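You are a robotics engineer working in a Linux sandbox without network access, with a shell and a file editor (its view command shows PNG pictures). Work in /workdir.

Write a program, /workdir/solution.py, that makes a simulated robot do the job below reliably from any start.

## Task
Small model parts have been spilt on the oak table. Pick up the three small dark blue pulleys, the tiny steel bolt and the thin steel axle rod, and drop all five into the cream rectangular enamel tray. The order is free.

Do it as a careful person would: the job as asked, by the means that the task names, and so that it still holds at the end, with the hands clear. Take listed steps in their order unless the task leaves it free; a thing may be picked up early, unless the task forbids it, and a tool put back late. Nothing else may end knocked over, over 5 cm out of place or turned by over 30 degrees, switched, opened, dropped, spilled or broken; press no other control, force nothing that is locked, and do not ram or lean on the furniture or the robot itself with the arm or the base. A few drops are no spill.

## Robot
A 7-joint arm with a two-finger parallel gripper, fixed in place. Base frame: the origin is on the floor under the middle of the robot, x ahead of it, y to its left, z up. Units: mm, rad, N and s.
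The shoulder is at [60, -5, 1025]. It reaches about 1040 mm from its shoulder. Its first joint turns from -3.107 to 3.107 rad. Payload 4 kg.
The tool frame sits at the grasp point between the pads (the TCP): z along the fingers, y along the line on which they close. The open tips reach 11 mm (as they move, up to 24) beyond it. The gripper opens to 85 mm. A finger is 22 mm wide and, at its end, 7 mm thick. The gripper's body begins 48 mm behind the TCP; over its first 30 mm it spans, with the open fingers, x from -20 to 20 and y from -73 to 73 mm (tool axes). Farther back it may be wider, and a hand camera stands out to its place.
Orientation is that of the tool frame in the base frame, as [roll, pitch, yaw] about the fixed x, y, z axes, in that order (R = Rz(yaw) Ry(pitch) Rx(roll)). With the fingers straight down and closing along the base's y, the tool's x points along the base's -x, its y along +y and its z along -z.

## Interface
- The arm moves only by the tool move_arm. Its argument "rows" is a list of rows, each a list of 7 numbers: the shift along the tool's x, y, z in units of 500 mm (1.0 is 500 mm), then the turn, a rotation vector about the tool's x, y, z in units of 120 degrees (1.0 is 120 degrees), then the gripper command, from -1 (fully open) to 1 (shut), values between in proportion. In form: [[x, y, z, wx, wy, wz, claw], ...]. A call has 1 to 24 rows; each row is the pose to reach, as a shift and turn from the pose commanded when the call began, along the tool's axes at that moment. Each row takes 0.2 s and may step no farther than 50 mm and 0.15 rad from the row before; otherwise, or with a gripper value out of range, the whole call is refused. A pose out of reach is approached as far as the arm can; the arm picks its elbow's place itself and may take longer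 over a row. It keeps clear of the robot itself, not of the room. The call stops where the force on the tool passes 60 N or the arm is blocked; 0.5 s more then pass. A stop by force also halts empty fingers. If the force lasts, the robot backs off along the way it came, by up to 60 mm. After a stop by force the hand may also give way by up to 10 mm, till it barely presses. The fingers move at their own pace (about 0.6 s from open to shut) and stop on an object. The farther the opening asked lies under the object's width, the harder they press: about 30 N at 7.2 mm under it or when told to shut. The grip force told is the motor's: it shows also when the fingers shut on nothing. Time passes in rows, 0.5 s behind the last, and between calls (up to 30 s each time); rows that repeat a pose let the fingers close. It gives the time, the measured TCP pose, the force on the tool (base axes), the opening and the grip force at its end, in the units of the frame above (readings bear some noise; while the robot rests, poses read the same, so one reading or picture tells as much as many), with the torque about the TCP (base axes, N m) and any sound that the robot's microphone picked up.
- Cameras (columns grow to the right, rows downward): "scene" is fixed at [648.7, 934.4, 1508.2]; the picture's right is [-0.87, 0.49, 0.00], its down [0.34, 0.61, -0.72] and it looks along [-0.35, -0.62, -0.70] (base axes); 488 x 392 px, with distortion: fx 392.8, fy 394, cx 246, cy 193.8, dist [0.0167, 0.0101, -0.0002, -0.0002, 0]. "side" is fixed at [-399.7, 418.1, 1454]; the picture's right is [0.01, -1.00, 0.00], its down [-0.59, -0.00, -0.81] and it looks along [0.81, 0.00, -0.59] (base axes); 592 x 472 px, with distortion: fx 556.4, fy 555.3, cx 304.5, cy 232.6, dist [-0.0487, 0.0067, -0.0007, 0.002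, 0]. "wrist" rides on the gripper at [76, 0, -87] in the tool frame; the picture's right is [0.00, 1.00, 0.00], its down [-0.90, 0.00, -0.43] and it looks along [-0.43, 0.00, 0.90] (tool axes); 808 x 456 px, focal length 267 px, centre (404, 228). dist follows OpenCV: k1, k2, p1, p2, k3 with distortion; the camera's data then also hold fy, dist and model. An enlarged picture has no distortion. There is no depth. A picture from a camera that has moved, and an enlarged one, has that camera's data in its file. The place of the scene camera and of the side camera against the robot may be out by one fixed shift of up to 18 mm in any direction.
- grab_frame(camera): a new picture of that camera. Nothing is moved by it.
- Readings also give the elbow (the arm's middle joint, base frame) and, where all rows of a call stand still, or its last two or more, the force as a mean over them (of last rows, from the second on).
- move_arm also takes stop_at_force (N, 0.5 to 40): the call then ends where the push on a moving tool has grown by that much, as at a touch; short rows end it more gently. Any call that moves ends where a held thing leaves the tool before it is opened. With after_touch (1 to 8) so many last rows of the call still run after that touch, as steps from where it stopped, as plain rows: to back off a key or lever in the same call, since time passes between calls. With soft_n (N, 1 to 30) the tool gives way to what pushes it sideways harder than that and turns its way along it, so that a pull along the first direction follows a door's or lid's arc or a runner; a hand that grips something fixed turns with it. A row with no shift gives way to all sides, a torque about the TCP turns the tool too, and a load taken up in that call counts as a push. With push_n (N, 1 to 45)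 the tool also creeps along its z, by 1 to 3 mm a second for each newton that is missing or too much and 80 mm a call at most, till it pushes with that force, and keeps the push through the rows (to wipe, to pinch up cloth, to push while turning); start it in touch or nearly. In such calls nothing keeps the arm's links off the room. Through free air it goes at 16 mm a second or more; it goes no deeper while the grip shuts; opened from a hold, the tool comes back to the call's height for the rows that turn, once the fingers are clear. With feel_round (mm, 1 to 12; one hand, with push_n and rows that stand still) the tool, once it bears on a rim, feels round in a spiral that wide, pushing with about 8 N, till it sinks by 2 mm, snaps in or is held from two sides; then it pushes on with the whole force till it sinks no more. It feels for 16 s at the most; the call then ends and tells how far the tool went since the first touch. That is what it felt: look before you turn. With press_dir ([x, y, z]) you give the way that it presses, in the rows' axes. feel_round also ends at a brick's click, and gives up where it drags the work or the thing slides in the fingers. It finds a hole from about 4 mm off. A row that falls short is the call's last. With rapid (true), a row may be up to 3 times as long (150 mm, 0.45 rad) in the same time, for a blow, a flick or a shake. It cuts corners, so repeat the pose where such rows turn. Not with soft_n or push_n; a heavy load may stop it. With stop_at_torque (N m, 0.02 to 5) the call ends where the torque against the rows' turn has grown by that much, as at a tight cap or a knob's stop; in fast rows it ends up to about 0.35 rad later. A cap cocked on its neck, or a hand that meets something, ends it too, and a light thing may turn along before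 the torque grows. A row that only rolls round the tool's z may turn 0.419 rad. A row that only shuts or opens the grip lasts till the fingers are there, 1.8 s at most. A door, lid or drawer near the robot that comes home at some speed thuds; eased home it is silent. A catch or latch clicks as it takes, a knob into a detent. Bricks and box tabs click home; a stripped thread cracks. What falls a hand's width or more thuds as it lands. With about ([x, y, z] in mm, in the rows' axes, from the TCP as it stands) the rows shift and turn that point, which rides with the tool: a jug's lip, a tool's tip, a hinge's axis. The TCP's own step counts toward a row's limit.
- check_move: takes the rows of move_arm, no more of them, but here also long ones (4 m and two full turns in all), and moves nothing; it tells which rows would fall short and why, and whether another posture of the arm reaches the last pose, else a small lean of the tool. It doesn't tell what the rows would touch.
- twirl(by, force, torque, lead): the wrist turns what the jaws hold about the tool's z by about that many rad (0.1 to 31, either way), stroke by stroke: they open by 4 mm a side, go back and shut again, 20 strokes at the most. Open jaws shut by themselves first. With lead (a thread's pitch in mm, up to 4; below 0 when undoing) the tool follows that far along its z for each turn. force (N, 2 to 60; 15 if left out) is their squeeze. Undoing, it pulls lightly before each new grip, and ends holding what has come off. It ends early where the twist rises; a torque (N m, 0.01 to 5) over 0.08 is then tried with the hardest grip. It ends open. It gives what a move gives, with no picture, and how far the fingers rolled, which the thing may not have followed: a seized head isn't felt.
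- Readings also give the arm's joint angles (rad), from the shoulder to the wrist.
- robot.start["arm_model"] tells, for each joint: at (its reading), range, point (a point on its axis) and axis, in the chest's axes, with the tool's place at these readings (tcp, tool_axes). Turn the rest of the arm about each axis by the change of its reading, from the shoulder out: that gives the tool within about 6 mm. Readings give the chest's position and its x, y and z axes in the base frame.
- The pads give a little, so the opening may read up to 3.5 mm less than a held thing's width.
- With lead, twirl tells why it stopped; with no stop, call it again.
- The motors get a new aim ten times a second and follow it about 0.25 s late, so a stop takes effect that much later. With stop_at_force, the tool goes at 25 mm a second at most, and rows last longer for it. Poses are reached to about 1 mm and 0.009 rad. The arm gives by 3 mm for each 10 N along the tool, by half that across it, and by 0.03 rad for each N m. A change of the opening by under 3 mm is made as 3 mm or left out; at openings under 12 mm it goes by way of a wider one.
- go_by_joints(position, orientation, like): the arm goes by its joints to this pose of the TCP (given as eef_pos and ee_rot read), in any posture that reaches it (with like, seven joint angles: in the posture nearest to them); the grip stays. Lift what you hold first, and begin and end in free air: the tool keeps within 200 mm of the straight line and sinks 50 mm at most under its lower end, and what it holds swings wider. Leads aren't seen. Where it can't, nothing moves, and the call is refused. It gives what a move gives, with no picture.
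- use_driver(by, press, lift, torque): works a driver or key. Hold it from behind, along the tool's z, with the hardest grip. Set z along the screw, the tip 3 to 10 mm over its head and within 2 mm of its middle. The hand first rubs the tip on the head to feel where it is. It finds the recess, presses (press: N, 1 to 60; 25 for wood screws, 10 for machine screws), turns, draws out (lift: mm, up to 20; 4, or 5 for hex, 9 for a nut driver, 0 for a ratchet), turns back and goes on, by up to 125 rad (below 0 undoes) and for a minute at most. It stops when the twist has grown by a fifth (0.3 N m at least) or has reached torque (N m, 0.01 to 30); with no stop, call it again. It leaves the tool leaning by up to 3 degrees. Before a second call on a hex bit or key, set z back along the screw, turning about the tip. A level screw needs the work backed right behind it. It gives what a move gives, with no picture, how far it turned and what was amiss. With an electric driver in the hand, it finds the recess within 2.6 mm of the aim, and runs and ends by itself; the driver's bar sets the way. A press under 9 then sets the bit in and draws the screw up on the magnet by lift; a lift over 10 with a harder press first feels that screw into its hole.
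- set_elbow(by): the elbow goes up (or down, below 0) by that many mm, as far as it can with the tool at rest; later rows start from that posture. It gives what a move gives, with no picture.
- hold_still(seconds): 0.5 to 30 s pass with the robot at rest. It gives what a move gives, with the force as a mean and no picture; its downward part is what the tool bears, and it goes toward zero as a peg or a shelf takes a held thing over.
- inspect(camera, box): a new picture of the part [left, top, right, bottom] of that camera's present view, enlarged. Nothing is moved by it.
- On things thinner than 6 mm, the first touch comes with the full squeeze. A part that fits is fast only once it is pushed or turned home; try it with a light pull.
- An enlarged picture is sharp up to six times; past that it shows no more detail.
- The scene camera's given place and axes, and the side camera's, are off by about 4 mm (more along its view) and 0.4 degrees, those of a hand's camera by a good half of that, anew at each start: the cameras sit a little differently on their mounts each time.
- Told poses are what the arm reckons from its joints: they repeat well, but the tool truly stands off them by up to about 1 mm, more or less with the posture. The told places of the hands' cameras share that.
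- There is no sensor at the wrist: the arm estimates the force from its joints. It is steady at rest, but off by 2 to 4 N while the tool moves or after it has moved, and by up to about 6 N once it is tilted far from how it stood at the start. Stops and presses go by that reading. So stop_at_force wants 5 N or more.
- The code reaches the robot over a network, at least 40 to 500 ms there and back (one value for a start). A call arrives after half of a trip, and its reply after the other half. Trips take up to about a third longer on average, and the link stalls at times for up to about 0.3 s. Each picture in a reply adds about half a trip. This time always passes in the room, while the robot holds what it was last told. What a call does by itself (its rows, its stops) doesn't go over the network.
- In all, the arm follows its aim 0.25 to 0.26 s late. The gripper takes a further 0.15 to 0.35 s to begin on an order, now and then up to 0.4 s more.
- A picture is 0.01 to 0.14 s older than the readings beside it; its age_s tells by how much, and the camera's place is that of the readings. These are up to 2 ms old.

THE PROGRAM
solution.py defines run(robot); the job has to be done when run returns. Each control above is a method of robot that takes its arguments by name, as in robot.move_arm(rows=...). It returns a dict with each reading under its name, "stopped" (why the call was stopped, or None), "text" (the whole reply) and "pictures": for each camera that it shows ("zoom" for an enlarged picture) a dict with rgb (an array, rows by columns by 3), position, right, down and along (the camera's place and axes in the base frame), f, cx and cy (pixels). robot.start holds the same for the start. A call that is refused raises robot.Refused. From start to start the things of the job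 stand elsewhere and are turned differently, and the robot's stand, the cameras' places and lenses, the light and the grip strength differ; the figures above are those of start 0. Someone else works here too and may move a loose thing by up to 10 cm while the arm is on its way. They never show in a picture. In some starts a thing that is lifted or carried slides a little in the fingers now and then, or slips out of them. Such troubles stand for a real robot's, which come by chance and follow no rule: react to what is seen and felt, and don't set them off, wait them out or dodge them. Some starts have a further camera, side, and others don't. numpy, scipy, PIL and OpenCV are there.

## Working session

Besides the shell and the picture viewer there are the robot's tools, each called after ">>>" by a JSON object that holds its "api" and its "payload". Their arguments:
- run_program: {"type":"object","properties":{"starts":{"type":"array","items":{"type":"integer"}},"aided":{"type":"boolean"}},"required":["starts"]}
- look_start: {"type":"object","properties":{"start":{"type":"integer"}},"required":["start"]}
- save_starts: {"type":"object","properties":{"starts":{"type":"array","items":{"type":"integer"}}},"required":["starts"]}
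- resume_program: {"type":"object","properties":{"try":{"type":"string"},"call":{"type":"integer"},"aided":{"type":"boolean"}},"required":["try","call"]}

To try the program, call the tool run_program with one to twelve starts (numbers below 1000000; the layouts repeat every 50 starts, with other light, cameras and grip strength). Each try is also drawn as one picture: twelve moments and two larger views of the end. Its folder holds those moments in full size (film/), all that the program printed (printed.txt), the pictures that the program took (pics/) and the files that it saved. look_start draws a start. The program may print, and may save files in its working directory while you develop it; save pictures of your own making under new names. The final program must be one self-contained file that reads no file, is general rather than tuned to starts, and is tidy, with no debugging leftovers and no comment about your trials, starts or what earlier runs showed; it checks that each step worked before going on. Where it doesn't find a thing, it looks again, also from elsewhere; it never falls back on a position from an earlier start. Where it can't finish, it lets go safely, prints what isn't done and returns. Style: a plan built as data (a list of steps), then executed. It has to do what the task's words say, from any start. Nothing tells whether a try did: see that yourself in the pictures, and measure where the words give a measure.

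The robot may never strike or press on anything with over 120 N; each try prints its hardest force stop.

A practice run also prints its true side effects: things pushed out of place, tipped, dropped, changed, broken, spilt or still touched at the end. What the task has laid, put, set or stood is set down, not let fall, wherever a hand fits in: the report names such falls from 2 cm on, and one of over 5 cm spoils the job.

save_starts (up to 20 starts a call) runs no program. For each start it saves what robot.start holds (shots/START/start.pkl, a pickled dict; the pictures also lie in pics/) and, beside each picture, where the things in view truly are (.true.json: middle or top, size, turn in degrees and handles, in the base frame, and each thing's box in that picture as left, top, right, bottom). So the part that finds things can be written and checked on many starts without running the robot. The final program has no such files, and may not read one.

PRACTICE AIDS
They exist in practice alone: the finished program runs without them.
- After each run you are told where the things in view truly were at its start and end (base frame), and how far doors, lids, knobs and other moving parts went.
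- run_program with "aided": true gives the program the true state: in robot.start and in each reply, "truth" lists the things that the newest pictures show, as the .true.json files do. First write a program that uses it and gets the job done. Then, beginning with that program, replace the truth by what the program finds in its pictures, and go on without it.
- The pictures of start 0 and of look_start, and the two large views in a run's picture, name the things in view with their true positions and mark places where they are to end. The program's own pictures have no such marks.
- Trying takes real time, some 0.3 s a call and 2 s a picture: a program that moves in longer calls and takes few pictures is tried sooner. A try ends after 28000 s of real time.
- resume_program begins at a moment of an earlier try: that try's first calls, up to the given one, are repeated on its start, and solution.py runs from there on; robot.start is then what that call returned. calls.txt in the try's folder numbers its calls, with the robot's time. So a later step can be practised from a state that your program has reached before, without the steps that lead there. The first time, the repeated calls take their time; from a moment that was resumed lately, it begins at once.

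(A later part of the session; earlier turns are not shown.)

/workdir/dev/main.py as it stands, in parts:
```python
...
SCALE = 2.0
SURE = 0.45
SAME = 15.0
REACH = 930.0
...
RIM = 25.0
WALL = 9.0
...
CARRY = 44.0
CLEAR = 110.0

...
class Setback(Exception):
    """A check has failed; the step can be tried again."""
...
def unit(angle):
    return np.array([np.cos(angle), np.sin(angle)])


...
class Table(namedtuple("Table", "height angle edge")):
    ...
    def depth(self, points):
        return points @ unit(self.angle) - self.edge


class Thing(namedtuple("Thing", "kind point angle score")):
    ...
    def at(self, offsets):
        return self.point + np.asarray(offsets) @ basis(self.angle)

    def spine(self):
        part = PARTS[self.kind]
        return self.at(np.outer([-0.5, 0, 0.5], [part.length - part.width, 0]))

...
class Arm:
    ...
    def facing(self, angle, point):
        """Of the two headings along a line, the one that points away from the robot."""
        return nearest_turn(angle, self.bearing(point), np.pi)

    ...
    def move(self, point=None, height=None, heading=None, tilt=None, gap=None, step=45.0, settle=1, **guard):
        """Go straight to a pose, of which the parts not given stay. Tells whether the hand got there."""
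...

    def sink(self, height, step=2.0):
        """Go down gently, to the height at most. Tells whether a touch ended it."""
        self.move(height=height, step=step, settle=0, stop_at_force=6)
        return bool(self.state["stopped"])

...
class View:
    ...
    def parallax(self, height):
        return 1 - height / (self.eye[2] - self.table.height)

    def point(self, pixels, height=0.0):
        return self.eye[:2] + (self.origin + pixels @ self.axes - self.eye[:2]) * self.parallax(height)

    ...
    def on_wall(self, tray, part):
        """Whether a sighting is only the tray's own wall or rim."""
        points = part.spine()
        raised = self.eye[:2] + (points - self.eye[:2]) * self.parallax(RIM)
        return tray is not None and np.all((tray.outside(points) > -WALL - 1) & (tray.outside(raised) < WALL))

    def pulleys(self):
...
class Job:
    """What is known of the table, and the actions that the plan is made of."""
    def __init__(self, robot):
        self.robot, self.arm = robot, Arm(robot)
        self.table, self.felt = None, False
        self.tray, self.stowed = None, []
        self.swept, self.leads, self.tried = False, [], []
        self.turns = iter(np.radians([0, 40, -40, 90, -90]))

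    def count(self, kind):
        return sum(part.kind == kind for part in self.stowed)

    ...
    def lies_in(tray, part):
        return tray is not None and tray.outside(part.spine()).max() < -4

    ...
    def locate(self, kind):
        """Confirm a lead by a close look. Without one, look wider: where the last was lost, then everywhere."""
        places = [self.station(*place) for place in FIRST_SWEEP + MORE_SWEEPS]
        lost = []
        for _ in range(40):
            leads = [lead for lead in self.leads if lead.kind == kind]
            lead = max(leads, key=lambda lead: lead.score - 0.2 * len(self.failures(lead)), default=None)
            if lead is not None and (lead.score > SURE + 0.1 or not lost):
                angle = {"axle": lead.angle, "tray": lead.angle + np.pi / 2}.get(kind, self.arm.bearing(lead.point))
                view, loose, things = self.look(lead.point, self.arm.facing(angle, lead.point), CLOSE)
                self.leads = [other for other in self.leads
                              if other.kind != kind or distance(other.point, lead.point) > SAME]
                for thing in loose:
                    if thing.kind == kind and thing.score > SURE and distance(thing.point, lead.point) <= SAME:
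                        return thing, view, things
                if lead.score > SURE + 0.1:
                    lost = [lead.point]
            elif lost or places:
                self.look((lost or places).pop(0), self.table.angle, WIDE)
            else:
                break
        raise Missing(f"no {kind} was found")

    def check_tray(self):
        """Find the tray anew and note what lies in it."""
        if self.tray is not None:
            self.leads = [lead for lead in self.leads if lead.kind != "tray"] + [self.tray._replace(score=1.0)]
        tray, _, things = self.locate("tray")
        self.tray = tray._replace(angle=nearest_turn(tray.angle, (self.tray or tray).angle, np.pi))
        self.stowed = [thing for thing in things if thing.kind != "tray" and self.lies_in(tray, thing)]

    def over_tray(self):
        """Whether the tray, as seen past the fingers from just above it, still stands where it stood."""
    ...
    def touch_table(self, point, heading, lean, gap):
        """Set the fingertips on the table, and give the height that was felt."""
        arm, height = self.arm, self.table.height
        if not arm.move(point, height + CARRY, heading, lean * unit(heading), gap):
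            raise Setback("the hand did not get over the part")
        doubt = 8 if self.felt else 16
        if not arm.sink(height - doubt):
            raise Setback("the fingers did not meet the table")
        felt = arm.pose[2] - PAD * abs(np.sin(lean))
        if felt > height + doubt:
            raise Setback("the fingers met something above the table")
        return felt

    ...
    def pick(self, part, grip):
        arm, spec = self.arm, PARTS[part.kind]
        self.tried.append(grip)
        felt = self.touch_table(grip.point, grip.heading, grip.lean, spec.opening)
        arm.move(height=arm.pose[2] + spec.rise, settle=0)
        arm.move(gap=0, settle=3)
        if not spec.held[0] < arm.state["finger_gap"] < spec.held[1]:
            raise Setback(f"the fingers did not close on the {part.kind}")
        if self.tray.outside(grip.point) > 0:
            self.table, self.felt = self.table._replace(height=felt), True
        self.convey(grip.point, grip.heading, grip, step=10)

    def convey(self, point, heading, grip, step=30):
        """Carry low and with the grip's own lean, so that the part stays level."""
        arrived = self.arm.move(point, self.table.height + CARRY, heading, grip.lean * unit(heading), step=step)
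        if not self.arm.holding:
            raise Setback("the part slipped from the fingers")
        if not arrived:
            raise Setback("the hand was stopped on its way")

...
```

```bash
cd /workdir && python3 - <<'E'
s=open('dev/main.py').read()
def rep(a,b):
    global s
    assert s.count(a)==1,a
    s=s.replace(a,b)
rep('''        """Whether a sighting is only the tray's own wall or rim."""
        points = part.spine()
        raised = self.eye[:2] + (points - self.eye[:2]) * self.parallax(RIM)
        return tray is not None and np.all((tray.outside(points) > -WALL - 1) & (tray.outside(raised) < WALL))
''','''        """Whether a sighting lies on and along the tray's wall, and so may be only the wall itself."""
        if tray is None:
            return False
        outside = tray.outside(part.spine())
        raised = tray.outside(self.eye[:2] + (part.point - self.eye[:2]) * self.parallax(RIM))
        return outside[1] > -WALL - 1 and raised < WALL + 3 and np.abs(np.diff(outside)).min() < 5
''')
rep('''SURE = 0.45
''','''LIKELY, SURE = 0.45, 0.55
''')
s=s.replace('SURE + 0.1','@@').replace('LIKELY, SURE','LIKELY, @@').replace('SURE','LIKELY').replace('@@','SURE')
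rep('''        self.stowed = [thing for thing in things if thing.kind != "tray" and self.lies_in(tray, thing)]
''','''        self.stowed = [thing for thing in things
                       if thing.kind in self.lifted and thing.score > SURE and self.lies_in(tray, thing)]
''')
rep('''        self.tray, self.stowed = None, []
''','''        self.tray, self.lifted, self.stowed = None, set(), []
''')
rep('''        if self.tray.outside(grip.point) > 0:
''','''        self.lifted.add(part.kind)
        if self.tray.outside(grip.point) > 0:
''')
rep('''        if not arm.move(point, height + CARRY, heading, lean * unit(heading), gap):
            raise Setback("the hand did not get over the part")
''','''        if not arm.move(point, height + CLEAR, heading, lean * unit(heading), gap) or arm.sink(height + CARRY, 5, 9):
            raise Setback("the hand did not get down to the part")
''')
rep('''    def sink(self, height, step=2.0):''','''    def sink(self, height, step=2.0, force=6.0):''')
rep('stop_at_force=6)','stop_at_force=force)')
rep('CLEAR = 110.0','CLEAR = 120.0')
open('dev/main.py','w').write(s)
E
sed -i 's/\bSURE\b/LIKELY/g' dev/rv.py dev/t5.py
cat > dev/log.py <<'E'


# ---- dev logging
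_run = run
DROP = {}
def run(robot):
    import json
    log = open("log.txt", "w"); n = [0]
    class R:
        start, Refused = robot.start, robot.Refused
        def __getattr__(s, name):
            def call(**k):
                r = getattr(robot, name)(**k); n[0] += 1
                if name in ("move_arm", "go_by_joints"):
                    rows = k.get("rows", [[0] * 7])
                    print(n[0], "t%.1f" % r["time_s"], "rows", len(rows), "claw %.2f" % rows[-1][6], "F" if "stop_at_force" in k else "", np.round(r["eef_pos"], 1),
                          "gap", r["finger_gap"], "f", np.round(r["wrist_force"], 1), r["stopped"] or "", file=log, flush=True)
                return r
            return call
    for name in ("look", "pick", "rake", "deliver", "let_go", "check_tray"):
        def wrap(f, name=name):
            def g(self, *a, **k):
                if name != "look": print("#", name, *[x if not isinstance(x, tuple) else [np.round(y, 2).tolist() if not isinstance(y, str) else y for y in x] for x in a], file=log)
                r = f(self, *a, **k)
                if name == "look": print("# look", n[0], np.round(a[0]), a[2].distance, [(t.kind, *t.point.round().tolist(), round(t.score, 2)) for t in r[2]], file=log)
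                return r
            return g
        setattr(Job, name, wrap(getattr(Job, name)))
    _run(R())
E
cat dev/main.py dev/log.py > solution.py; python3 -c "import solution"; grep -n "SURE\|LIKELY" dev/main.py
```

```text
30:LIKELY, SURE = 0.45, 0.55
413:            if part.score > LIKELY:
436:        return [Thing("pulley", self.point(pixel, 5), 0.0, value) for pixel, value in peaks(score, LIKELY, 18 * SCALE)]
517:        tray = trays[0] if trays and trays[0].score > LIKELY else self.tray
542:            if lead is not None and (lead.score > SURE or not lost):
548:                    if thing.kind == kind and thing.score > LIKELY and distance(thing.point, lead.point) <= SAME:
550:                if lead.score > SURE:
565:                       if thing.kind in self.lifted and thing.score > SURE and self.lies_in(tray, thing)]
```

>>> {"api": "run_program", "payload": {"starts": [1,4,5,9,10,11,15,18]}}

```text
start 1: the program ran to its end; ended at 228 s after 109 calls; force stops 0; side effects: none; picture: runs/013_start1/film.png
truly, at the start (base frame, mm): small blue pulley middle [374.0, 523.0, 765.0], turned 83.0 degrees; enamel parts tray middle [432.0, 277.0, 772.0], turned 67.0 degrees; small blue pulley middle [717.0, 89.0, 765.0], turned -121.0 degrees; small blue pulley middle [198.0, 477.0, 765.0], turned -79.0 degrees; small steel bolt middle [752.0, 184.0, 764.0], turned -9.0 degrees; medium steel axle middle [563.0, 253.0, 762.0], turned 125.0 degrees; brass flywheel middle [541.0, 513.0, 764.0], turned -45.0 degrees; grease brush middle [482.0, 626.0, 765.0], turned -37.0 degrees; medium perforated strip middle [611.0, 400.0, 761.0], turned -41.0 degrees; tie-on ticket middle [614.0, 513.0, 760.0], turned 160.0 degrees
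truly, at the end (base frame, mm): small blue pulley middle [427.0, 294.0, 769.0], turned 89.0 degrees; enamel parts tray middle [432.0, 277.0, 772.0], turned 67.0 degrees; small blue pulley middle [417.0, 268.0, 769.0], turned -59.0 degrees; small blue pulley middle [440.0, 324.0, 769.0], turned -90.0 degrees; small steel bolt middle [404.0, 239.0, 768.0], turned 40.0 degrees; medium steel axle middle [452.0, 264.0, 766.0], turned 157.0 degrees; medium perforated strip middle [611.0, 400.0, 761.0], turned -41.0 degrees; brass flywheel middle [541.0, 513.0, 764.0], turned -45.0 degrees; tie-on ticket middle [614.0, 513.0, 760.0], turned 160.0 degrees; grease brush middle [482.0, 626.0, 765.0], turned -37.0 degrees; knurled brush cap middle [772.0, 338.0, 814.0], turned -45.0 degrees; red thread middle [699.0, 486.0, 763.0]
truly, parts that move: electric motor shaft turns from 0 (shut) to 360 (open) degrees: 0 at the start, 0 to 0 on the way, 0 at the end; electric motor reversing lever turns from 0 (shut) to 28 (open) degrees: 0 at the start, 0 to 0 on the way, 0 at the end; nickel motor reversing lever turns from 0 (shut) to 24 (open) degrees: -0 at the start, -0 to -0 on the way, -0 at the end; red motor reversing lever turns from 0 (shut) to 16 (open) degrees: -0 at the start, -0 to -0 on the way, -0 at the end; brown motor brake lever turns from 0 (shut) to 20 (open) degrees: -0 at the start, -0 to -0 on the way, -0 at the end; red motor brake lever turns from 0 (shut) to 14 (open) degrees: -0 at the start, -0 to -0 on the way, -0 at the end; nickel motor brake lever turns from 0 (shut) to 20 (open) degrees: -0 at the start, -0 to -0 on the way, -0 at the end
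All five parts are seen lying in the tray.

start 4: the program ran to its end; ended at 285 s after 125 calls; force stops 0; side effects: none; picture: runs/013_start4/film.png
truly, at the start (base frame, mm): small blue pulley middle [395.0, 476.0, 765.0], turned 66.0 degrees; enamel parts tray middle [496.0, 285.0, 772.0], turned 153.0 degrees; small blue pulley middle [828.0, 133.0, 765.0], turned 160.0 degrees; small blue pulley middle [264.0, 546.0, 765.0], turned 79.0 degrees; medium steel axle middle [801.0, -13.0, 762.0], turned 97.0 degrees
truly, at the end (base frame, mm): small blue pulley middle [514.0, 288.0, 769.0], turned -14.0 degrees; enamel parts tray middle [496.0, 285.0, 772.0], turned 153.0 degrees; small blue pulley middle [488.0, 304.0, 769.0], turned 163.0 degrees; small blue pulley middle [540.0, 276.0, 769.0], turned -15.0 degrees; small steel bolt middle [460.0, 317.0, 768.0], turned 114.0 degrees; medium steel axle middle [484.0, 266.0, 766.0], turned 63.0 degrees; medium perforated strip middle [647.0, 435.0, 761.0], turned -41.0 degrees; brass flywheel middle [576.0, 548.0, 764.0], turned -45.0 degrees; knurled brush cap middle [807.0, 374.0, 814.0], turned -45.0 degrees; electric motor shaft middle [806.0, 373.0, 792.0], turned to 0.0 degrees (shut 0.0, open 360.0); tie-on ticket middle [650.0, 548.0, 760.0], turned 160.0 degrees; electric motor middle [835.0, 362.0, 792.0], turned -45.0 degrees
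truly, parts that move: electric motor shaft turns from 0 (shut) to 360 (open) degrees: 0 at the start, 0 to 0 on the way, 0 at the end; electric motor reversing lever turns from 0 (shut) to 28 (open) degrees: 0 at the start, 0 to 0 on the way, 0 at the end; nickel motor reversing lever turns from 0 (shut) to 24 (open) degrees: -0 at the start, -0 to -0 on the way, -0 at the end; red motor reversing lever turns from 0 (shut) to 16 (open) degrees: -0 at the start, -0 to -0 on the way, -0 at the end; brown motor brake lever turns from 0 (shut) to 20 (open) degrees: -0 at the start, -0 to -0 on the way, -0 at the end; red motor brake lever turns from 0 (shut) to 14 (open) degrees: -0 at the start, -0 to -0 on the way, -0 at the end; nickel motor brake lever turns from 0 (shut) to 20 (open) degrees: -0 at the start, -0 to -0 on the way, -0 at the end; smooth black clockwork motor drive shaft turns from 0 (shut) to 360 (open) degrees: 0 at the start, 0 to 0 on the way, 0 at the end
pulley: the part slipped from the fingers
All five parts are seen lying in the tray.

start 5: the program ran to its end; ended at 226 s after 113 calls; force stops 0; side effects: none; picture: runs/013_start5/film.png
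truly, at the start (base frame, mm): small blue pulley middle [339.0, 420.0, 765.0], turned -146.0 degrees; enamel parts tray middle [503.0, 321.0, 772.0], turned 125.0 degrees; small blue pulley middle [832.0, 128.0, 765.0], turned 38.0 degrees; small blue pulley middle [111.0, 605.0, 765.0], turned 78.0 degrees; medium steel axle middle [762.0, -22.0, 762.0], turned -98.0 degrees
truly, at the end (base frame, mm): small blue pulley middle [469.0, 350.0, 769.0], turned -77.0 degrees; enamel parts tray middle [503.0, 321.0, 772.0], turned 125.0 degrees; small blue pulley middle [503.0, 302.0, 769.0], turned 147.0 degrees; small blue pulley middle [487.0, 326.0, 769.0], turned 147.0 degrees; small steel bolt middle [523.0, 277.0, 768.0], turned 5.0 degrees; medium steel axle middle [523.0, 334.0, 766.0], turned 35.0 degrees; medium perforated strip middle [647.0, 435.0, 761.0], turned -41.0 degrees; brass flywheel middle [576.0, 548.0, 764.0], turned -45.0 degrees; knurled brush cap middle [807.0, 374.0, 814.0], turned -45.0 degrees; tie-on ticket middle [650.0, 548.0, 760.0], turned 160.0 degrees; electric motor shaft middle [806.0, 373.0, 792.0], turned to 0.0 degrees (shut 0.0, open 360.0); red thread middle [734.0, 522.0, 763.0]; electric motor middle [835.0, 362.0, 792.0], turned -45.0 degrees
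truly, parts that move: electric motor shaft turns from 0 (shut) to 360 (open) degrees: 0 at the start, 0 to 0 on the way, 0 at the end; electric motor reversing lever turns from 0 (shut) to 28 (open) degrees: 0 at the start, 0 to 0 on the way, 0 at the end; nickel motor reversing lever turns from 0 (shut) to 24 (open) degrees: -0 at the start, -0 to -0 on the way, -0 at the end; red motor reversing lever turns from 0 (shut) to 16 (open) degrees: -0 at the start, -0 to -0 on the way, -0 at the end; brown motor brake lever turns from 0 (shut) to 20 (open) degrees: -0 at the start, -0 to -0 on the way, -0 at the end; red motor brake lever turns from 0 (shut) to 14 (open) degrees: -0 at the start, -0 to -0 on the way, -0 at the end; nickel motor brake lever turns from 0 (shut) to 20 (open) degrees: -0 at the start, -0 to -0 on the way, -0 at the end; smooth black clockwork motor drive shaft turns from 0 (shut) to 360 (open) degrees: 0 at the start, 0 to 0 on the way, 0 at the end
All five parts are seen lying in the tray.

start 9: the program ran to its end; ended at 261 s after 138 calls; force stops 0; side effects: none; picture: runs/013_start9/film.png
truly, at the start (base frame, mm): small blue pulley middle [133.0, 581.0, 765.0], turned 140.0 degrees; enamel parts tray middle [416.0, 386.0, 772.0], turned -83.0 degrees; small blue pulley middle [712.0, 227.0, 765.0], turned -98.0 degrees; small blue pulley middle [68.0, 604.0, 765.0], turned 70.0 degrees; medium steel axle middle [585.0, 181.0, 762.0], turned 139.0 degrees
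truly, at the end (base frame, mm): small blue pulley middle [401.0, 432.0, 769.0], turned 159.0 degrees; enamel parts tray middle [416.0, 386.0, 772.0], turned -83.0 degrees; small blue pulley middle [406.0, 370.0, 769.0], turned -68.0 degrees; small blue pulley middle [404.0, 401.0, 769.0], turned 74.0 degrees; small steel bolt middle [411.0, 340.0, 768.0], turned 134.0 degrees; medium steel axle middle [439.0, 388.0, 766.0], turned -173.0 degrees; brass flywheel middle [505.0, 548.0, 764.0], turned -45.0 degrees; medium perforated strip middle [576.0, 435.0, 761.0], turned -41.0 degrees; tie-on ticket middle [579.0, 548.0, 760.0], turned 160.0 degrees; grease brush middle [447.0, 661.0, 765.0], turned -37.0 degrees; red thread middle [664.0, 522.0, 763.0]; knurled brush cap middle [737.0, 374.0, 814.0], turned -45.0 degrees; electric motor shaft middle [736.0, 373.0, 792.0], turned to 0.0 degrees (shut 0.0, open 360.0); grease tin lid middle [502.0, 729.0, 779.0], turned -45.0 degrees
truly, parts that move: electric motor shaft turns from 0 (shut) to 360 (open) degrees: 0 at the start, 0 to 0 on the way, 0 at the end; electric motor reversing lever turns from 0 (shut) to 28 (open) degrees: 0 at the start, 0 to 0 on the way, 0 at the end; nickel motor reversing lever turns from 0 (shut) to 24 (open) degrees: -0 at the start, -0 to -0 on the way, -0 at the end; nickel motor brake lever turns from 0 (shut) to 20 (open) degrees: -0 at the start, -0 to -0 on the way, -0 at the end; brown motor brake lever turns from 0 (shut) to 20 (open) degrees: -0 at the start, -0 to -0 on the way, -0 at the end; red motor reversing lever turns from 0 (shut) to 16 (open) degrees: -0 at the start, -0 to -0 on the way, -0 at the end; red motor brake lever turns from 0 (shut) to 14 (open)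 degrees: -0 at the start, -0 to -0 on the way, -0 at the end; crackle black clockwork motor drive shaft turns from 0 (shut) to 360 (open) degrees: 0 at the start, 0 to 0 on the way, 0 at the end
pulley: the part slipped from the fingers
pulley: the part slipped from the fingers
All five parts are seen lying in the tray.

start 10: the program ran to its end; ended at 250 s after 111 calls; force stops 0; side effects: none; picture: runs/013_start10/film.png
truly, at the start (base frame, mm): small blue pulley middle [311.0, 392.0, 765.0], turned -113.0 degrees; enamel parts tray middle [482.0, 306.0, 772.0], turned -137.0 degrees; small blue pulley middle [587.0, 434.0, 765.0], turned -178.0 degrees; small blue pulley middle [250.0, 711.0, 765.0], turned -115.0 degrees; medium steel axle middle [776.0, 127.0, 762.0], turned -29.0 degrees
truly, at the end (base frame, mm): small blue pulley middle [464.0, 302.0, 769.0], turned -114.0 degrees; enamel parts tray middle [482.0, 306.0, 772.0], turned -137.0 degrees; small blue pulley middle [488.0, 322.0, 769.0], turned -174.0 degrees; small blue pulley middle [508.0, 341.0, 769.0], turned -150.0 degrees; small steel bolt middle [443.0, 281.0, 768.0], turned -13.0 degrees; medium steel axle middle [496.0, 284.0, 766.0], turned -48.0 degrees; medium perforated strip middle [611.0, 470.0, 761.0], turned -41.0 degrees; brass flywheel middle [541.0, 584.0, 764.0], turned -45.0 degrees; knurled brush cap middle [772.0, 409.0, 814.0], turned -45.0 degrees; tie-on ticket middle [614.0, 584.0, 760.0], turned 160.0 degrees; electric motor shaft middle [771.0, 408.0, 792.0], turned to 0.0 degrees (shut 0.0, open 360.0); red thread middle [699.0, 557.0, 763.0]; electric motor middle [800.0, 397.0, 792.0], turned -45.0 degrees; grease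 brush middle [482.0, 697.0, 765.0], turned -37.0 degrees; red motor reversing lever middle [786.0, 571.0, 837.0], turned to -0.0 degrees (shut 0.0, open 16.0)
truly, parts that move: electric motor shaft turns from 0 (shut) to 360 (open) degrees: 0 at the start, 0 to 0 on the way, 0 at the end; electric motor reversing lever turns from 0 (shut) to 28 (open) degrees: 0 at the start, 0 to 0 on the way, 0 at the end; nickel motor reversing lever turns from 0 (shut) to 24 (open) degrees: -0 at the start, -0 to -0 on the way, -0 at the end; nickel motor brake lever turns from 0 (shut) to 20 (open) degrees: -0 at the start, -0 to -0 on the way, -0 at the end; brown motor brake lever turns from 0 (shut) to 20 (open) degrees: -0 at the start, -0 to -0 on the way, -0 at the end; red motor reversing lever turns from 0 (shut) to 16 (open) degrees: -0 at the start, -0 to -0 on the way, -0 at the end; brown motor reversing lever turns from 0 (shut) to -24 (open) degrees: 0 at the start, 0 to 0 on the way, 0 at the end; red motor brake lever turns from 0 (shut) to 14 (open) degrees: -0 at the start, -0 to -0 on the way, -0 at the end
All five parts are seen lying in the tray.

start 11: the program ran to its end; ended at 218 s after 113 calls; force stops 0; side effects: none; picture: runs/013_start11/film.png
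truly, at the start (base frame, mm): small blue pulley middle [185.0, 581.0, 765.0], turned -86.0 degrees; enamel parts tray middle [487.0, 367.0, 772.0], turned -42.0 degrees; small blue pulley middle [597.0, 199.0, 765.0], turned -75.0 degrees; small blue pulley middle [313.0, 449.0, 765.0], turned -168.0 degrees; medium steel axle middle [656.0, 51.0, 762.0], turned -155.0 degrees; medium perforated strip middle [611.0, 470.0, 761.0], turned -41.0 degrees; knurled brush cap middle [772.0, 409.0, 814.0], turned -45.0 degrees; electric motor shaft middle [771.0, 408.0, 792.0], turned to 0.0 degrees (shut 0.0, open 360.0)
truly, at the end (base frame, mm): small blue pulley middle [526.0, 349.0, 769.0], turned 160.0 degrees; enamel parts tray middle [487.0, 367.0, 772.0], turned -42.0 degrees; small blue pulley middle [484.0, 387.0, 769.0], turned -141.0 degrees; small blue pulley middle [506.0, 367.0, 769.0], turned 87.0 degrees; small steel bolt middle [463.0, 408.0, 768.0], turned 169.0 degrees; medium steel axle middle [472.0, 353.0, 766.0], turned -133.0 degrees; medium perforated strip middle [611.0, 470.0, 761.0], turned -41.0 degrees; brass flywheel middle [541.0, 584.0, 764.0], turned -45.0 degrees; knurled brush cap middle [772.0, 409.0, 814.0], turned -45.0 degrees; tie-on ticket middle [614.0, 584.0, 760.0], turned 160.0 degrees; electric motor shaft middle [771.0, 408.0, 792.0], turned to 0.0 degrees (shut 0.0, open 360.0); red thread middle [699.0, 557.0, 763.0]; electric motor middle [800.0, 397.0, 792.0], turned -45.0 degrees; grease brush middle [482.0, 697.0, 765.0], turned -37.0 degrees; red motor reversing lever middle [786.0, 571.0, 837.0], turned to -0.0 degrees (shut 0.0, open 16.0)
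truly, parts that move: electric motor shaft turns from 0 (shut) to 360 (open) degrees: 0 at the start, 0 to 0 on the way, 0 at the end; electric motor reversing lever turns from 0 (shut) to 28 (open) degrees: 0 at the start, 0 to 0 on the way, 0 at the end; nickel motor reversing lever turns from 0 (shut) to 24 (open) degrees: -0 at the start, -0 to -0 on the way, -0 at the end; nickel motor brake lever turns from 0 (shut) to 20 (open) degrees: -0 at the start, -0 to -0 on the way, -0 at the end; brown motor brake lever turns from 0 (shut) to 20 (open) degrees: -0 at the start, -0 to -0 on the way, -0 at the end; red motor reversing lever turns from 0 (shut) to 16 (open) degrees: -0 at the start, -0 to -0 on the way, -0 at the end; red motor brake lever turns from 0 (shut) to 14 (open) degrees: -0 at the start, -0 to -0 on the way, -0 at the end
All five parts are seen lying in the tray.

start 15: the program ran to its end; ended at 214 s after 112 calls; force stops 0; side effects: none; picture: runs/013_start15/film.png
truly, at the start (base frame, mm): small blue pulley middle [181.0, 594.0, 765.0], turned 125.0 degrees; enamel parts tray middle [405.0, 380.0, 772.0], turned 49.0 degrees; small blue pulley middle [440.0, 208.0, 765.0], turned 35.0 degrees; small blue pulley middle [125.0, 588.0, 765.0], turned 77.0 degrees; medium steel axle middle [819.0, 95.0, 762.0], turned -28.0 degrees
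truly, at the end (base frame, mm): small blue pulley middle [406.0, 401.0, 769.0], turned 95.0 degrees; enamel parts tray middle [405.0, 380.0, 772.0], turned 49.0 degrees; small blue pulley middle [388.0, 378.0, 769.0], turned 38.0 degrees; small blue pulley middle [427.0, 423.0, 769.0], turned 39.0 degrees; small steel bolt middle [369.0, 356.0, 768.0], turned -28.0 degrees; medium steel axle middle [423.0, 366.0, 766.0], turned -42.0 degrees; brass flywheel middle [505.0, 548.0, 764.0], turned -45.0 degrees; medium perforated strip middle [576.0, 435.0, 761.0], turned -41.0 degrees; tie-on ticket middle [579.0, 548.0, 760.0], turned 160.0 degrees; grease brush middle [447.0, 661.0, 765.0], turned -37.0 degrees; red thread middle [664.0, 522.0, 763.0]; grease tin lid middle [502.0, 729.0, 779.0], turned -45.0 degrees; knurled brush cap middle [737.0, 374.0, 814.0], turned -45.0 degrees; grease tin middle [502.0, 729.0, 771.0], turned -45.0 degrees; electric motor shaft middle [736.0, 373.0, 792.0], turned to 0.0 degrees (shut 0.0, open 360.0); red motor reversing lever middle [751.0, 536.0, 837.0], turned to -0.0 degrees (shut 0.0, open 16.0)
truly, parts that move: electric motor shaft turns from 0 (shut) to 360 (open) degrees: 0 at the start, 0 to 0 on the way, 0 at the end; electric motor reversing lever turns from 0 (shut) to 28 (open) degrees: 0 at the start, 0 to 0 on the way, 0 at the end; nickel motor reversing lever turns from 0 (shut) to 24 (open) degrees: -0 at the start, -0 to -0 on the way, -0 at the end; nickel motor brake lever turns from 0 (shut) to 20 (open) degrees: -0 at the start, -0 to -0 on the way, -0 at the end; brown motor brake lever turns from 0 (shut) to 20 (open) degrees: -0 at the start, -0 to -0 on the way, -0 at the end; red motor reversing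 lever turns from 0 (shut) to 16 (open) degrees: -0 at the start, -0 to -0 on the way, -0 at the end; brown motor reversing lever turns from 0 (shut) to -24 (open) degrees: 0 at the start, 0 to 0 on the way, 0 at the end; red motor brake lever turns from 0 (shut) to 14 (open) degrees: -0 at the start, -0 to -0 on the way, -0 at the end
All five parts are seen lying in the tray.

start 18: the program ran to its end; ended at 244 s after 111 calls; force stops 0; side effects: none; picture: runs/013_start18/film.png
truly, at the start (base frame, mm): small blue pulley middle [341.0, 637.0, 765.0], turned 87.0 degrees; enamel parts tray middle [496.0, 382.0, 772.0], turned 122.0 degrees; small blue pulley middle [660.0, 314.0, 765.0], turned -32.0 degrees; small blue pulley middle [290.0, 708.0, 765.0], turned -96.0 degrees; small steel bolt middle [675.0, 428.0, 764.0], turned -179.0 degrees; medium steel axle middle [755.0, 343.0, 762.0], turned 165.0 degrees
truly, at the end (base frame, mm): small blue pulley middle [461.0, 417.0, 769.0], turned 143.0 degrees; enamel parts tray middle [496.0, 382.0, 772.0], turned 122.0 degrees; small blue pulley middle [493.0, 366.0, 769.0], turned 55.0 degrees; small blue pulley middle [479.0, 392.0, 769.0], turned -43.0 degrees; small steel bolt middle [509.0, 339.0, 768.0], turned -92.0 degrees; medium steel axle middle [517.0, 394.0, 766.0], turned -150.0 degrees; medium perforated strip middle [647.0, 506.0, 761.0], turned -41.0 degrees; brass flywheel middle [576.0, 619.0, 764.0], turned -45.0 degrees; tie-on ticket middle [650.0, 619.0, 760.0], turned 160.0 degrees; knurled brush cap middle [807.0, 444.0, 814.0], turned -45.0 degrees; electric motor shaft middle [806.0, 443.0, 792.0], turned to 0.0 degrees (shut 0.0, open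 360.0); red thread middle [734.0, 592.0, 763.0]
truly, parts that move: electric motor shaft turns from 0 (shut) to 360 (open) degrees: 0 at the start, 0 to 0 on the way, 0 at the end; electric motor reversing lever turns from 0 (shut) to 28 (open) degrees: 0 at the start, 0 to 0 on the way, 0 at the end; outer terminal nut turns from 0 (shut) to 360 (open) degrees: -0 at the start, -0 to -0 on the way, -0 at the end; nickel motor reversing lever turns from 0 (shut) to 24 (open) degrees: -0 at the start, -0 to -0 on the way, -0 at the end; inner terminal nut turns from 0 (shut) to 360 (open) degrees: 0 at the start, 0 to 0 on the way, 0 at the end; red motor brake lever turns from 0 (shut) to 14 (open) degrees: -0 at the start, -0 to -0 on the way, -0 at the end; red motor reversing lever turns from 0 (shut) to 16 (open) degrees: -0 at the start, -0 to -0 on the way, -0 at the end; nickel motor brake lever turns from 0 (shut) to 20 (open) degrees: -0 at the start, -0 to -0 on the way, -0 at the end
All five parts are seen lying in the tray.
```

```bash
cd /workdir && for r in 013_start4 013_start9; do echo $r; ls runs/$r; grep -B7 -A7 "let_go 1$" runs/$r/log.txt | cut -c1-200 | head -42; done
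```

```text
013_start4
calls.txt
film
film.png
log.txt
pics
printed.txt
solution.py
61 t138.2 rows 16 claw 0.01 F [817.9 133.9 823.9] gap 42.3 f [-2.1  0.  -0.2] 
62 t144.2 rows 24 claw 0.01 F [818.3 133.5 783.4] gap 42.3 f [-1.1  0.4  0.4] stopped in row 24: the force on the tool changed by as much as was asked; the commanded pose now lies on the row's line, a
63 t145.3 rows 1 claw 0.01  [818.2 133.7 785.8] gap 42.3 f [0.5 2.2 0.2] 
64 t147.6 rows 4 claw 1.00  [818.2 133.7 785.4] gap 22.8 f [0.4 2.3 0.3] 
65 t149.8 rows 6 claw 1.00  [819.9 133.7 825.5] gap 22.8 f [ 0.2 -0.3  0. ] 
# deliver pulley [[823.24, 134.3], 0.17, 0.15, -3.8]
66 t151.7 rows 5 claw 1.00  [737.4 172.  827.3] gap 0.0 f [-0.8  1.1  0.8] stopped in row 5: the held thing left the tool; the commanded pose is now the measured one
# let_go 1
67 t153.9 rows 4 claw 0.69  [737.3 171.9 827.4] gap 12.9 f [-1.   0.2  0.7] 
68 t155.3 rows 2 claw 0.69  [737.7 172.2 902.3] gap 12.9 f [-0.1  1.9  0.2] 
69 t157.0 rows 4 claw 0.69  [694.  160.  905.4] gap 12.9 f [0.6 1.8 1.4] 
# look 70 [741. 172.] 235 [('pulley', 765.0, 169.0, 0.85), ('bolt', 750.0, 198.0, 0.88)]
71 t159.8 rows 3 claw 0.69  [717.8 158.1 904.1] gap 12.9 f [-0.5  0.2  0.6] 
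# look 72 [765. 169.] 235 [('pulley', 764.0, 169.0, 0.86), ('bolt', 750.0, 198.0, 0.85)]
# pick ['pulley', [764.21, 169.47], 0.0, 0.86] [[764.24, 169.46], -0.29, 0.0, 0.03]
--
# let_go 8.0
120 t273.8 rows 9 claw 1.00 F [482.6 266.5 792.5] gap 3.9 f [-0.2  0.7 -0.5] 
121 t275.7 rows 4 claw 0.69  [482.7 266.6 792.5] gap 12.9 f [-0.1  0.7 -0.2] 
# check_tray
122 t278.0 rows 3 claw 0.69  [482.8 266.7 903.4] gap 12.9 f [-0.1  1.3 -2.2] 
123 t281.8 rows 14 claw 0.69  [472.5 242.8 907. ] gap 12.9 f [ 0.6  0.7 -1. ] 
# look 124 [494. 286.] 235 [('tray', 494.0, 287.0, 0.94), ('pulley', 539.0, 275.0, 0.93), ('pulley', 513.0, 288.0, 0.91), ('pulley', 486.0, 304.0, 0.9), ('axle', 481.0, 267.0, 0.7), ('bolt', 458.0, 31
# let_go 1
125 t284.9 rows 4 claw 0.69  [ 471.4  243.4 1024.1] gap 12.9 f [ 0.3  0.1 -0.8] 
013_start9
calls.txt
film
film.png
log.txt
pics
printed.txt
solution.py
62 t120.0 rows 3 claw 0.01 F [711.4 229.3 782.5] gap 42.2 f [ 0.4 -1.2  3.4] stopped in row 3: the force on the tool changed by as much as was asked; the commanded pose now lies on the row's line, as 
63 t120.8 rows 1 claw 0.01  [711.4 229.2 785. ] gap 42.2 f [ 0.8 -1.1  2.2] 
64 t122.8 rows 4 claw 1.00  [711.5 229.2 785. ] gap 22.4 f [ 0.7 -1.2  2.2] 
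65 t124.6 rows 6 claw 1.00  [711.7 229.4 826.5] gap 22.4 f [ 2.7 -0.7 -0.8] 
# deliver pulley [[711.66, 229.42], 0.34, 0.0, 0.0]
66 t126.2 rows 4 claw 1.00  [637.8 269.5 826.6] gap 22.4 f [ 2.8 -1.  -0.2] 
67 t127.5 rows 7 claw 1.00  [549.4 315.8 827. ] gap 0.0 f [ 2.9  0.7 -1.1] stopped in row 5: the held thing left the tool; the commanded pose is now the measured one
# let_go 1
68 t129.3 rows 4 claw 0.69  [549.5 316.1 826.9] gap 12.8 f [ 2.9  1.  -1.7] 
# check_tray
69 t130.3 rows 2 claw 0.69  [548.9 315.7 901.9] gap 12.8 f [ 2.5  0.  -1.5] 
70 t132.7 rows 9 claw 0.69  [369.3 380.4 904.6] gap 12.8 f [ 2.1 -1.5 -0.3] 
# look 71 [417. 387.] 235 [('tray', 416.0, 387.0, 1.07), ('pulley', 403.0, 404.0, 0.82), ('pulley', 399.0, 436.0, 0.79)]
72 t135.3 rows 6 claw 0.69  [509.8 289.6 905. ] gap 12.8 f [ 0.9 -0.9  0.1] 
# look 73 [549. 316.] 235 [('pulley', 549.0, 222.0, 0.79), ('bolt', 538.0, 209.0, 0.47)]
--
# pick ['pulley', [549.23, 225.79], 0.0, 0.88] [[549.23, 225.79], 0.43, 0.0, 0.0]
76 t139.4 rows 3 claw 0.01  [548.9 226.  902.3] gap 41.9 f [ 1.1 -1.1  0.2] 
77 t143.2 rows 16 claw 0.01 F [548.9 225.8 826.4] gap 41.9 f [1.  0.1 1.2] 
78 t148.9 rows 24 claw 0.01 F [549.3 226.2 782.5] gap 41.9 f [1.2 0.6 1.5] stopped in row 24: the force on the tool changed by as much as was asked; the commanded pose now lies on the row's line, as f
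79 t149.7 rows 1 claw 0.01  [549.3 226.1 784.8] gap 41.9 f [ 1.6  0.2 -0.4] 
80 t151.8 rows 4 claw 1.00  [549.3 226.2 784.7] gap 23.7 f [ 1.6  0.2 -0.5] 
81 t153.2 rows 6 claw 1.00  [549.5 224.9 824.9] gap 0.0 f [ 2.3  0.2 -0.3] stopped in row 5: the held thing left the tool; the commanded pose is now the measured one
# let_go 1
82 t154.8 rows 4 claw 0.69  [549.4 225.  824.6] gap 12.8 f [2.1 0.4 0. ] 
83 t156.6 rows 2 claw 0.69  [549.2 224.7 901.8] gap 12.8 f [0.6 0.4 1.5] 
84 t158.7 rows 4 claw 0.69  [505.9 204.4 905.1] gap 12.8 f [ 1.5  1.  -0.7] 
# look 85 [550. 225.] 235 [('pulley', 548.0, 228.0, 0.87), ('axle', 587.0, 182.0, 0.84)]
# pick ['pulley', [548.31, 227.63], 0.0, 0.87] [[548.31, 227.63], 1.48, 0.0, 0.0]
86 t161.9 rows 9 claw 0.01  [548.6 227.1 902.2] gap 41.9 f [0.7 0.5 0.8] 
87 t165.7 rows 16 claw 0.01 F [548.  227.5 826. ] gap 41.9 f [ 1.6 -1.1  2. ] 
--
# let_go 8.0
133 t252.1 rows 9 claw 1.00 F [439.1 390.  791.9] gap 3.8 f [2.2 1.3 1.9] 
134 t254.1 rows 4 claw 0.69  [439.  390.  791.9] gap 12.8 f [2.2 1.3 2.1] 
# check_tray
135 t255.3 rows 3 claw 0.69  [438.7 390.1 905.2] gap 12.8 f [ 2.5 -1.1  0.3] 
136 t258.7 rows 14 claw 0.69  [369.4 381.7 906.8] gap 12.8 f [ 2.1 -0.8 -0.3] 
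# look 137 [417. 388.] 235 [('tray', 418.0, 388.0, 1.1), ('pulley', 406.0, 371.0, 0.85), ('pulley', 403.0, 403.0, 0.85), ('pulley', 400.0, 435.0, 0.82), ('axle', 440.0, 388.0, 0.96), ('bolt', 411.0, 3
# let_go 1
138 t260.8 rows 4 claw 0.69  [ 369.2  381.8 1025.1] gap 12.8 f [ 1.3 -0.1  1.2] 
```

```bash
cd /workdir && cat > dev/drop.py <<'E'


# ---- dev: let each part go once near the rim
_deliver = Job.deliver
def deliver(self, kind, grip):
    if not hasattr(self, "rng"):
        self.rng = np.random.default_rng(int(abs(self.robot.start["eef_pos"][0]) * 10) + SEED); self.left = dict(DROPS)
    if self.left[kind] <= 0:
        return _deliver(self, kind, grip)
    self.left[kind] -= 1
    rng = self.rng
    for _ in range(200):
        off = rng.uniform(-12, 16) if kind != "axle" else rng.uniform(-25, 25)
        if rng.random() < 0.6: local = [rng.uniform(-70, 70), rng.choice([-1, 1]) * (50 + off)]
        else: local = [rng.choice([-1, 1]) * (75 + off), rng.uniform(-45, 45)]
        p = self.tray.at(local)
        if self.table.depth(p) > 70: break
    heading = self.arm.facing(self.tray.angle + rng.uniform(-1, 1) * (0.6 if kind == "axle" else 0), self.tray.point)
    self.convey(p + grip.shift * unit(heading), heading, grip)
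    print("DROP", kind, np.round(local), round(np.degrees(heading - self.tray.angle)))
    self.arm.move(gap=self.arm.state["finger_gap"] + 12, settle=3)
    raise Setback("dropped")
Job.deliver = deliver
SEED = 0
DROPS = dict(pulley=2, bolt=1, axle=1)
E
cat dev/main.py dev/drop.py dev/log.py > solution.py; python3 -c "import solution"
```

```text
(no output)
```

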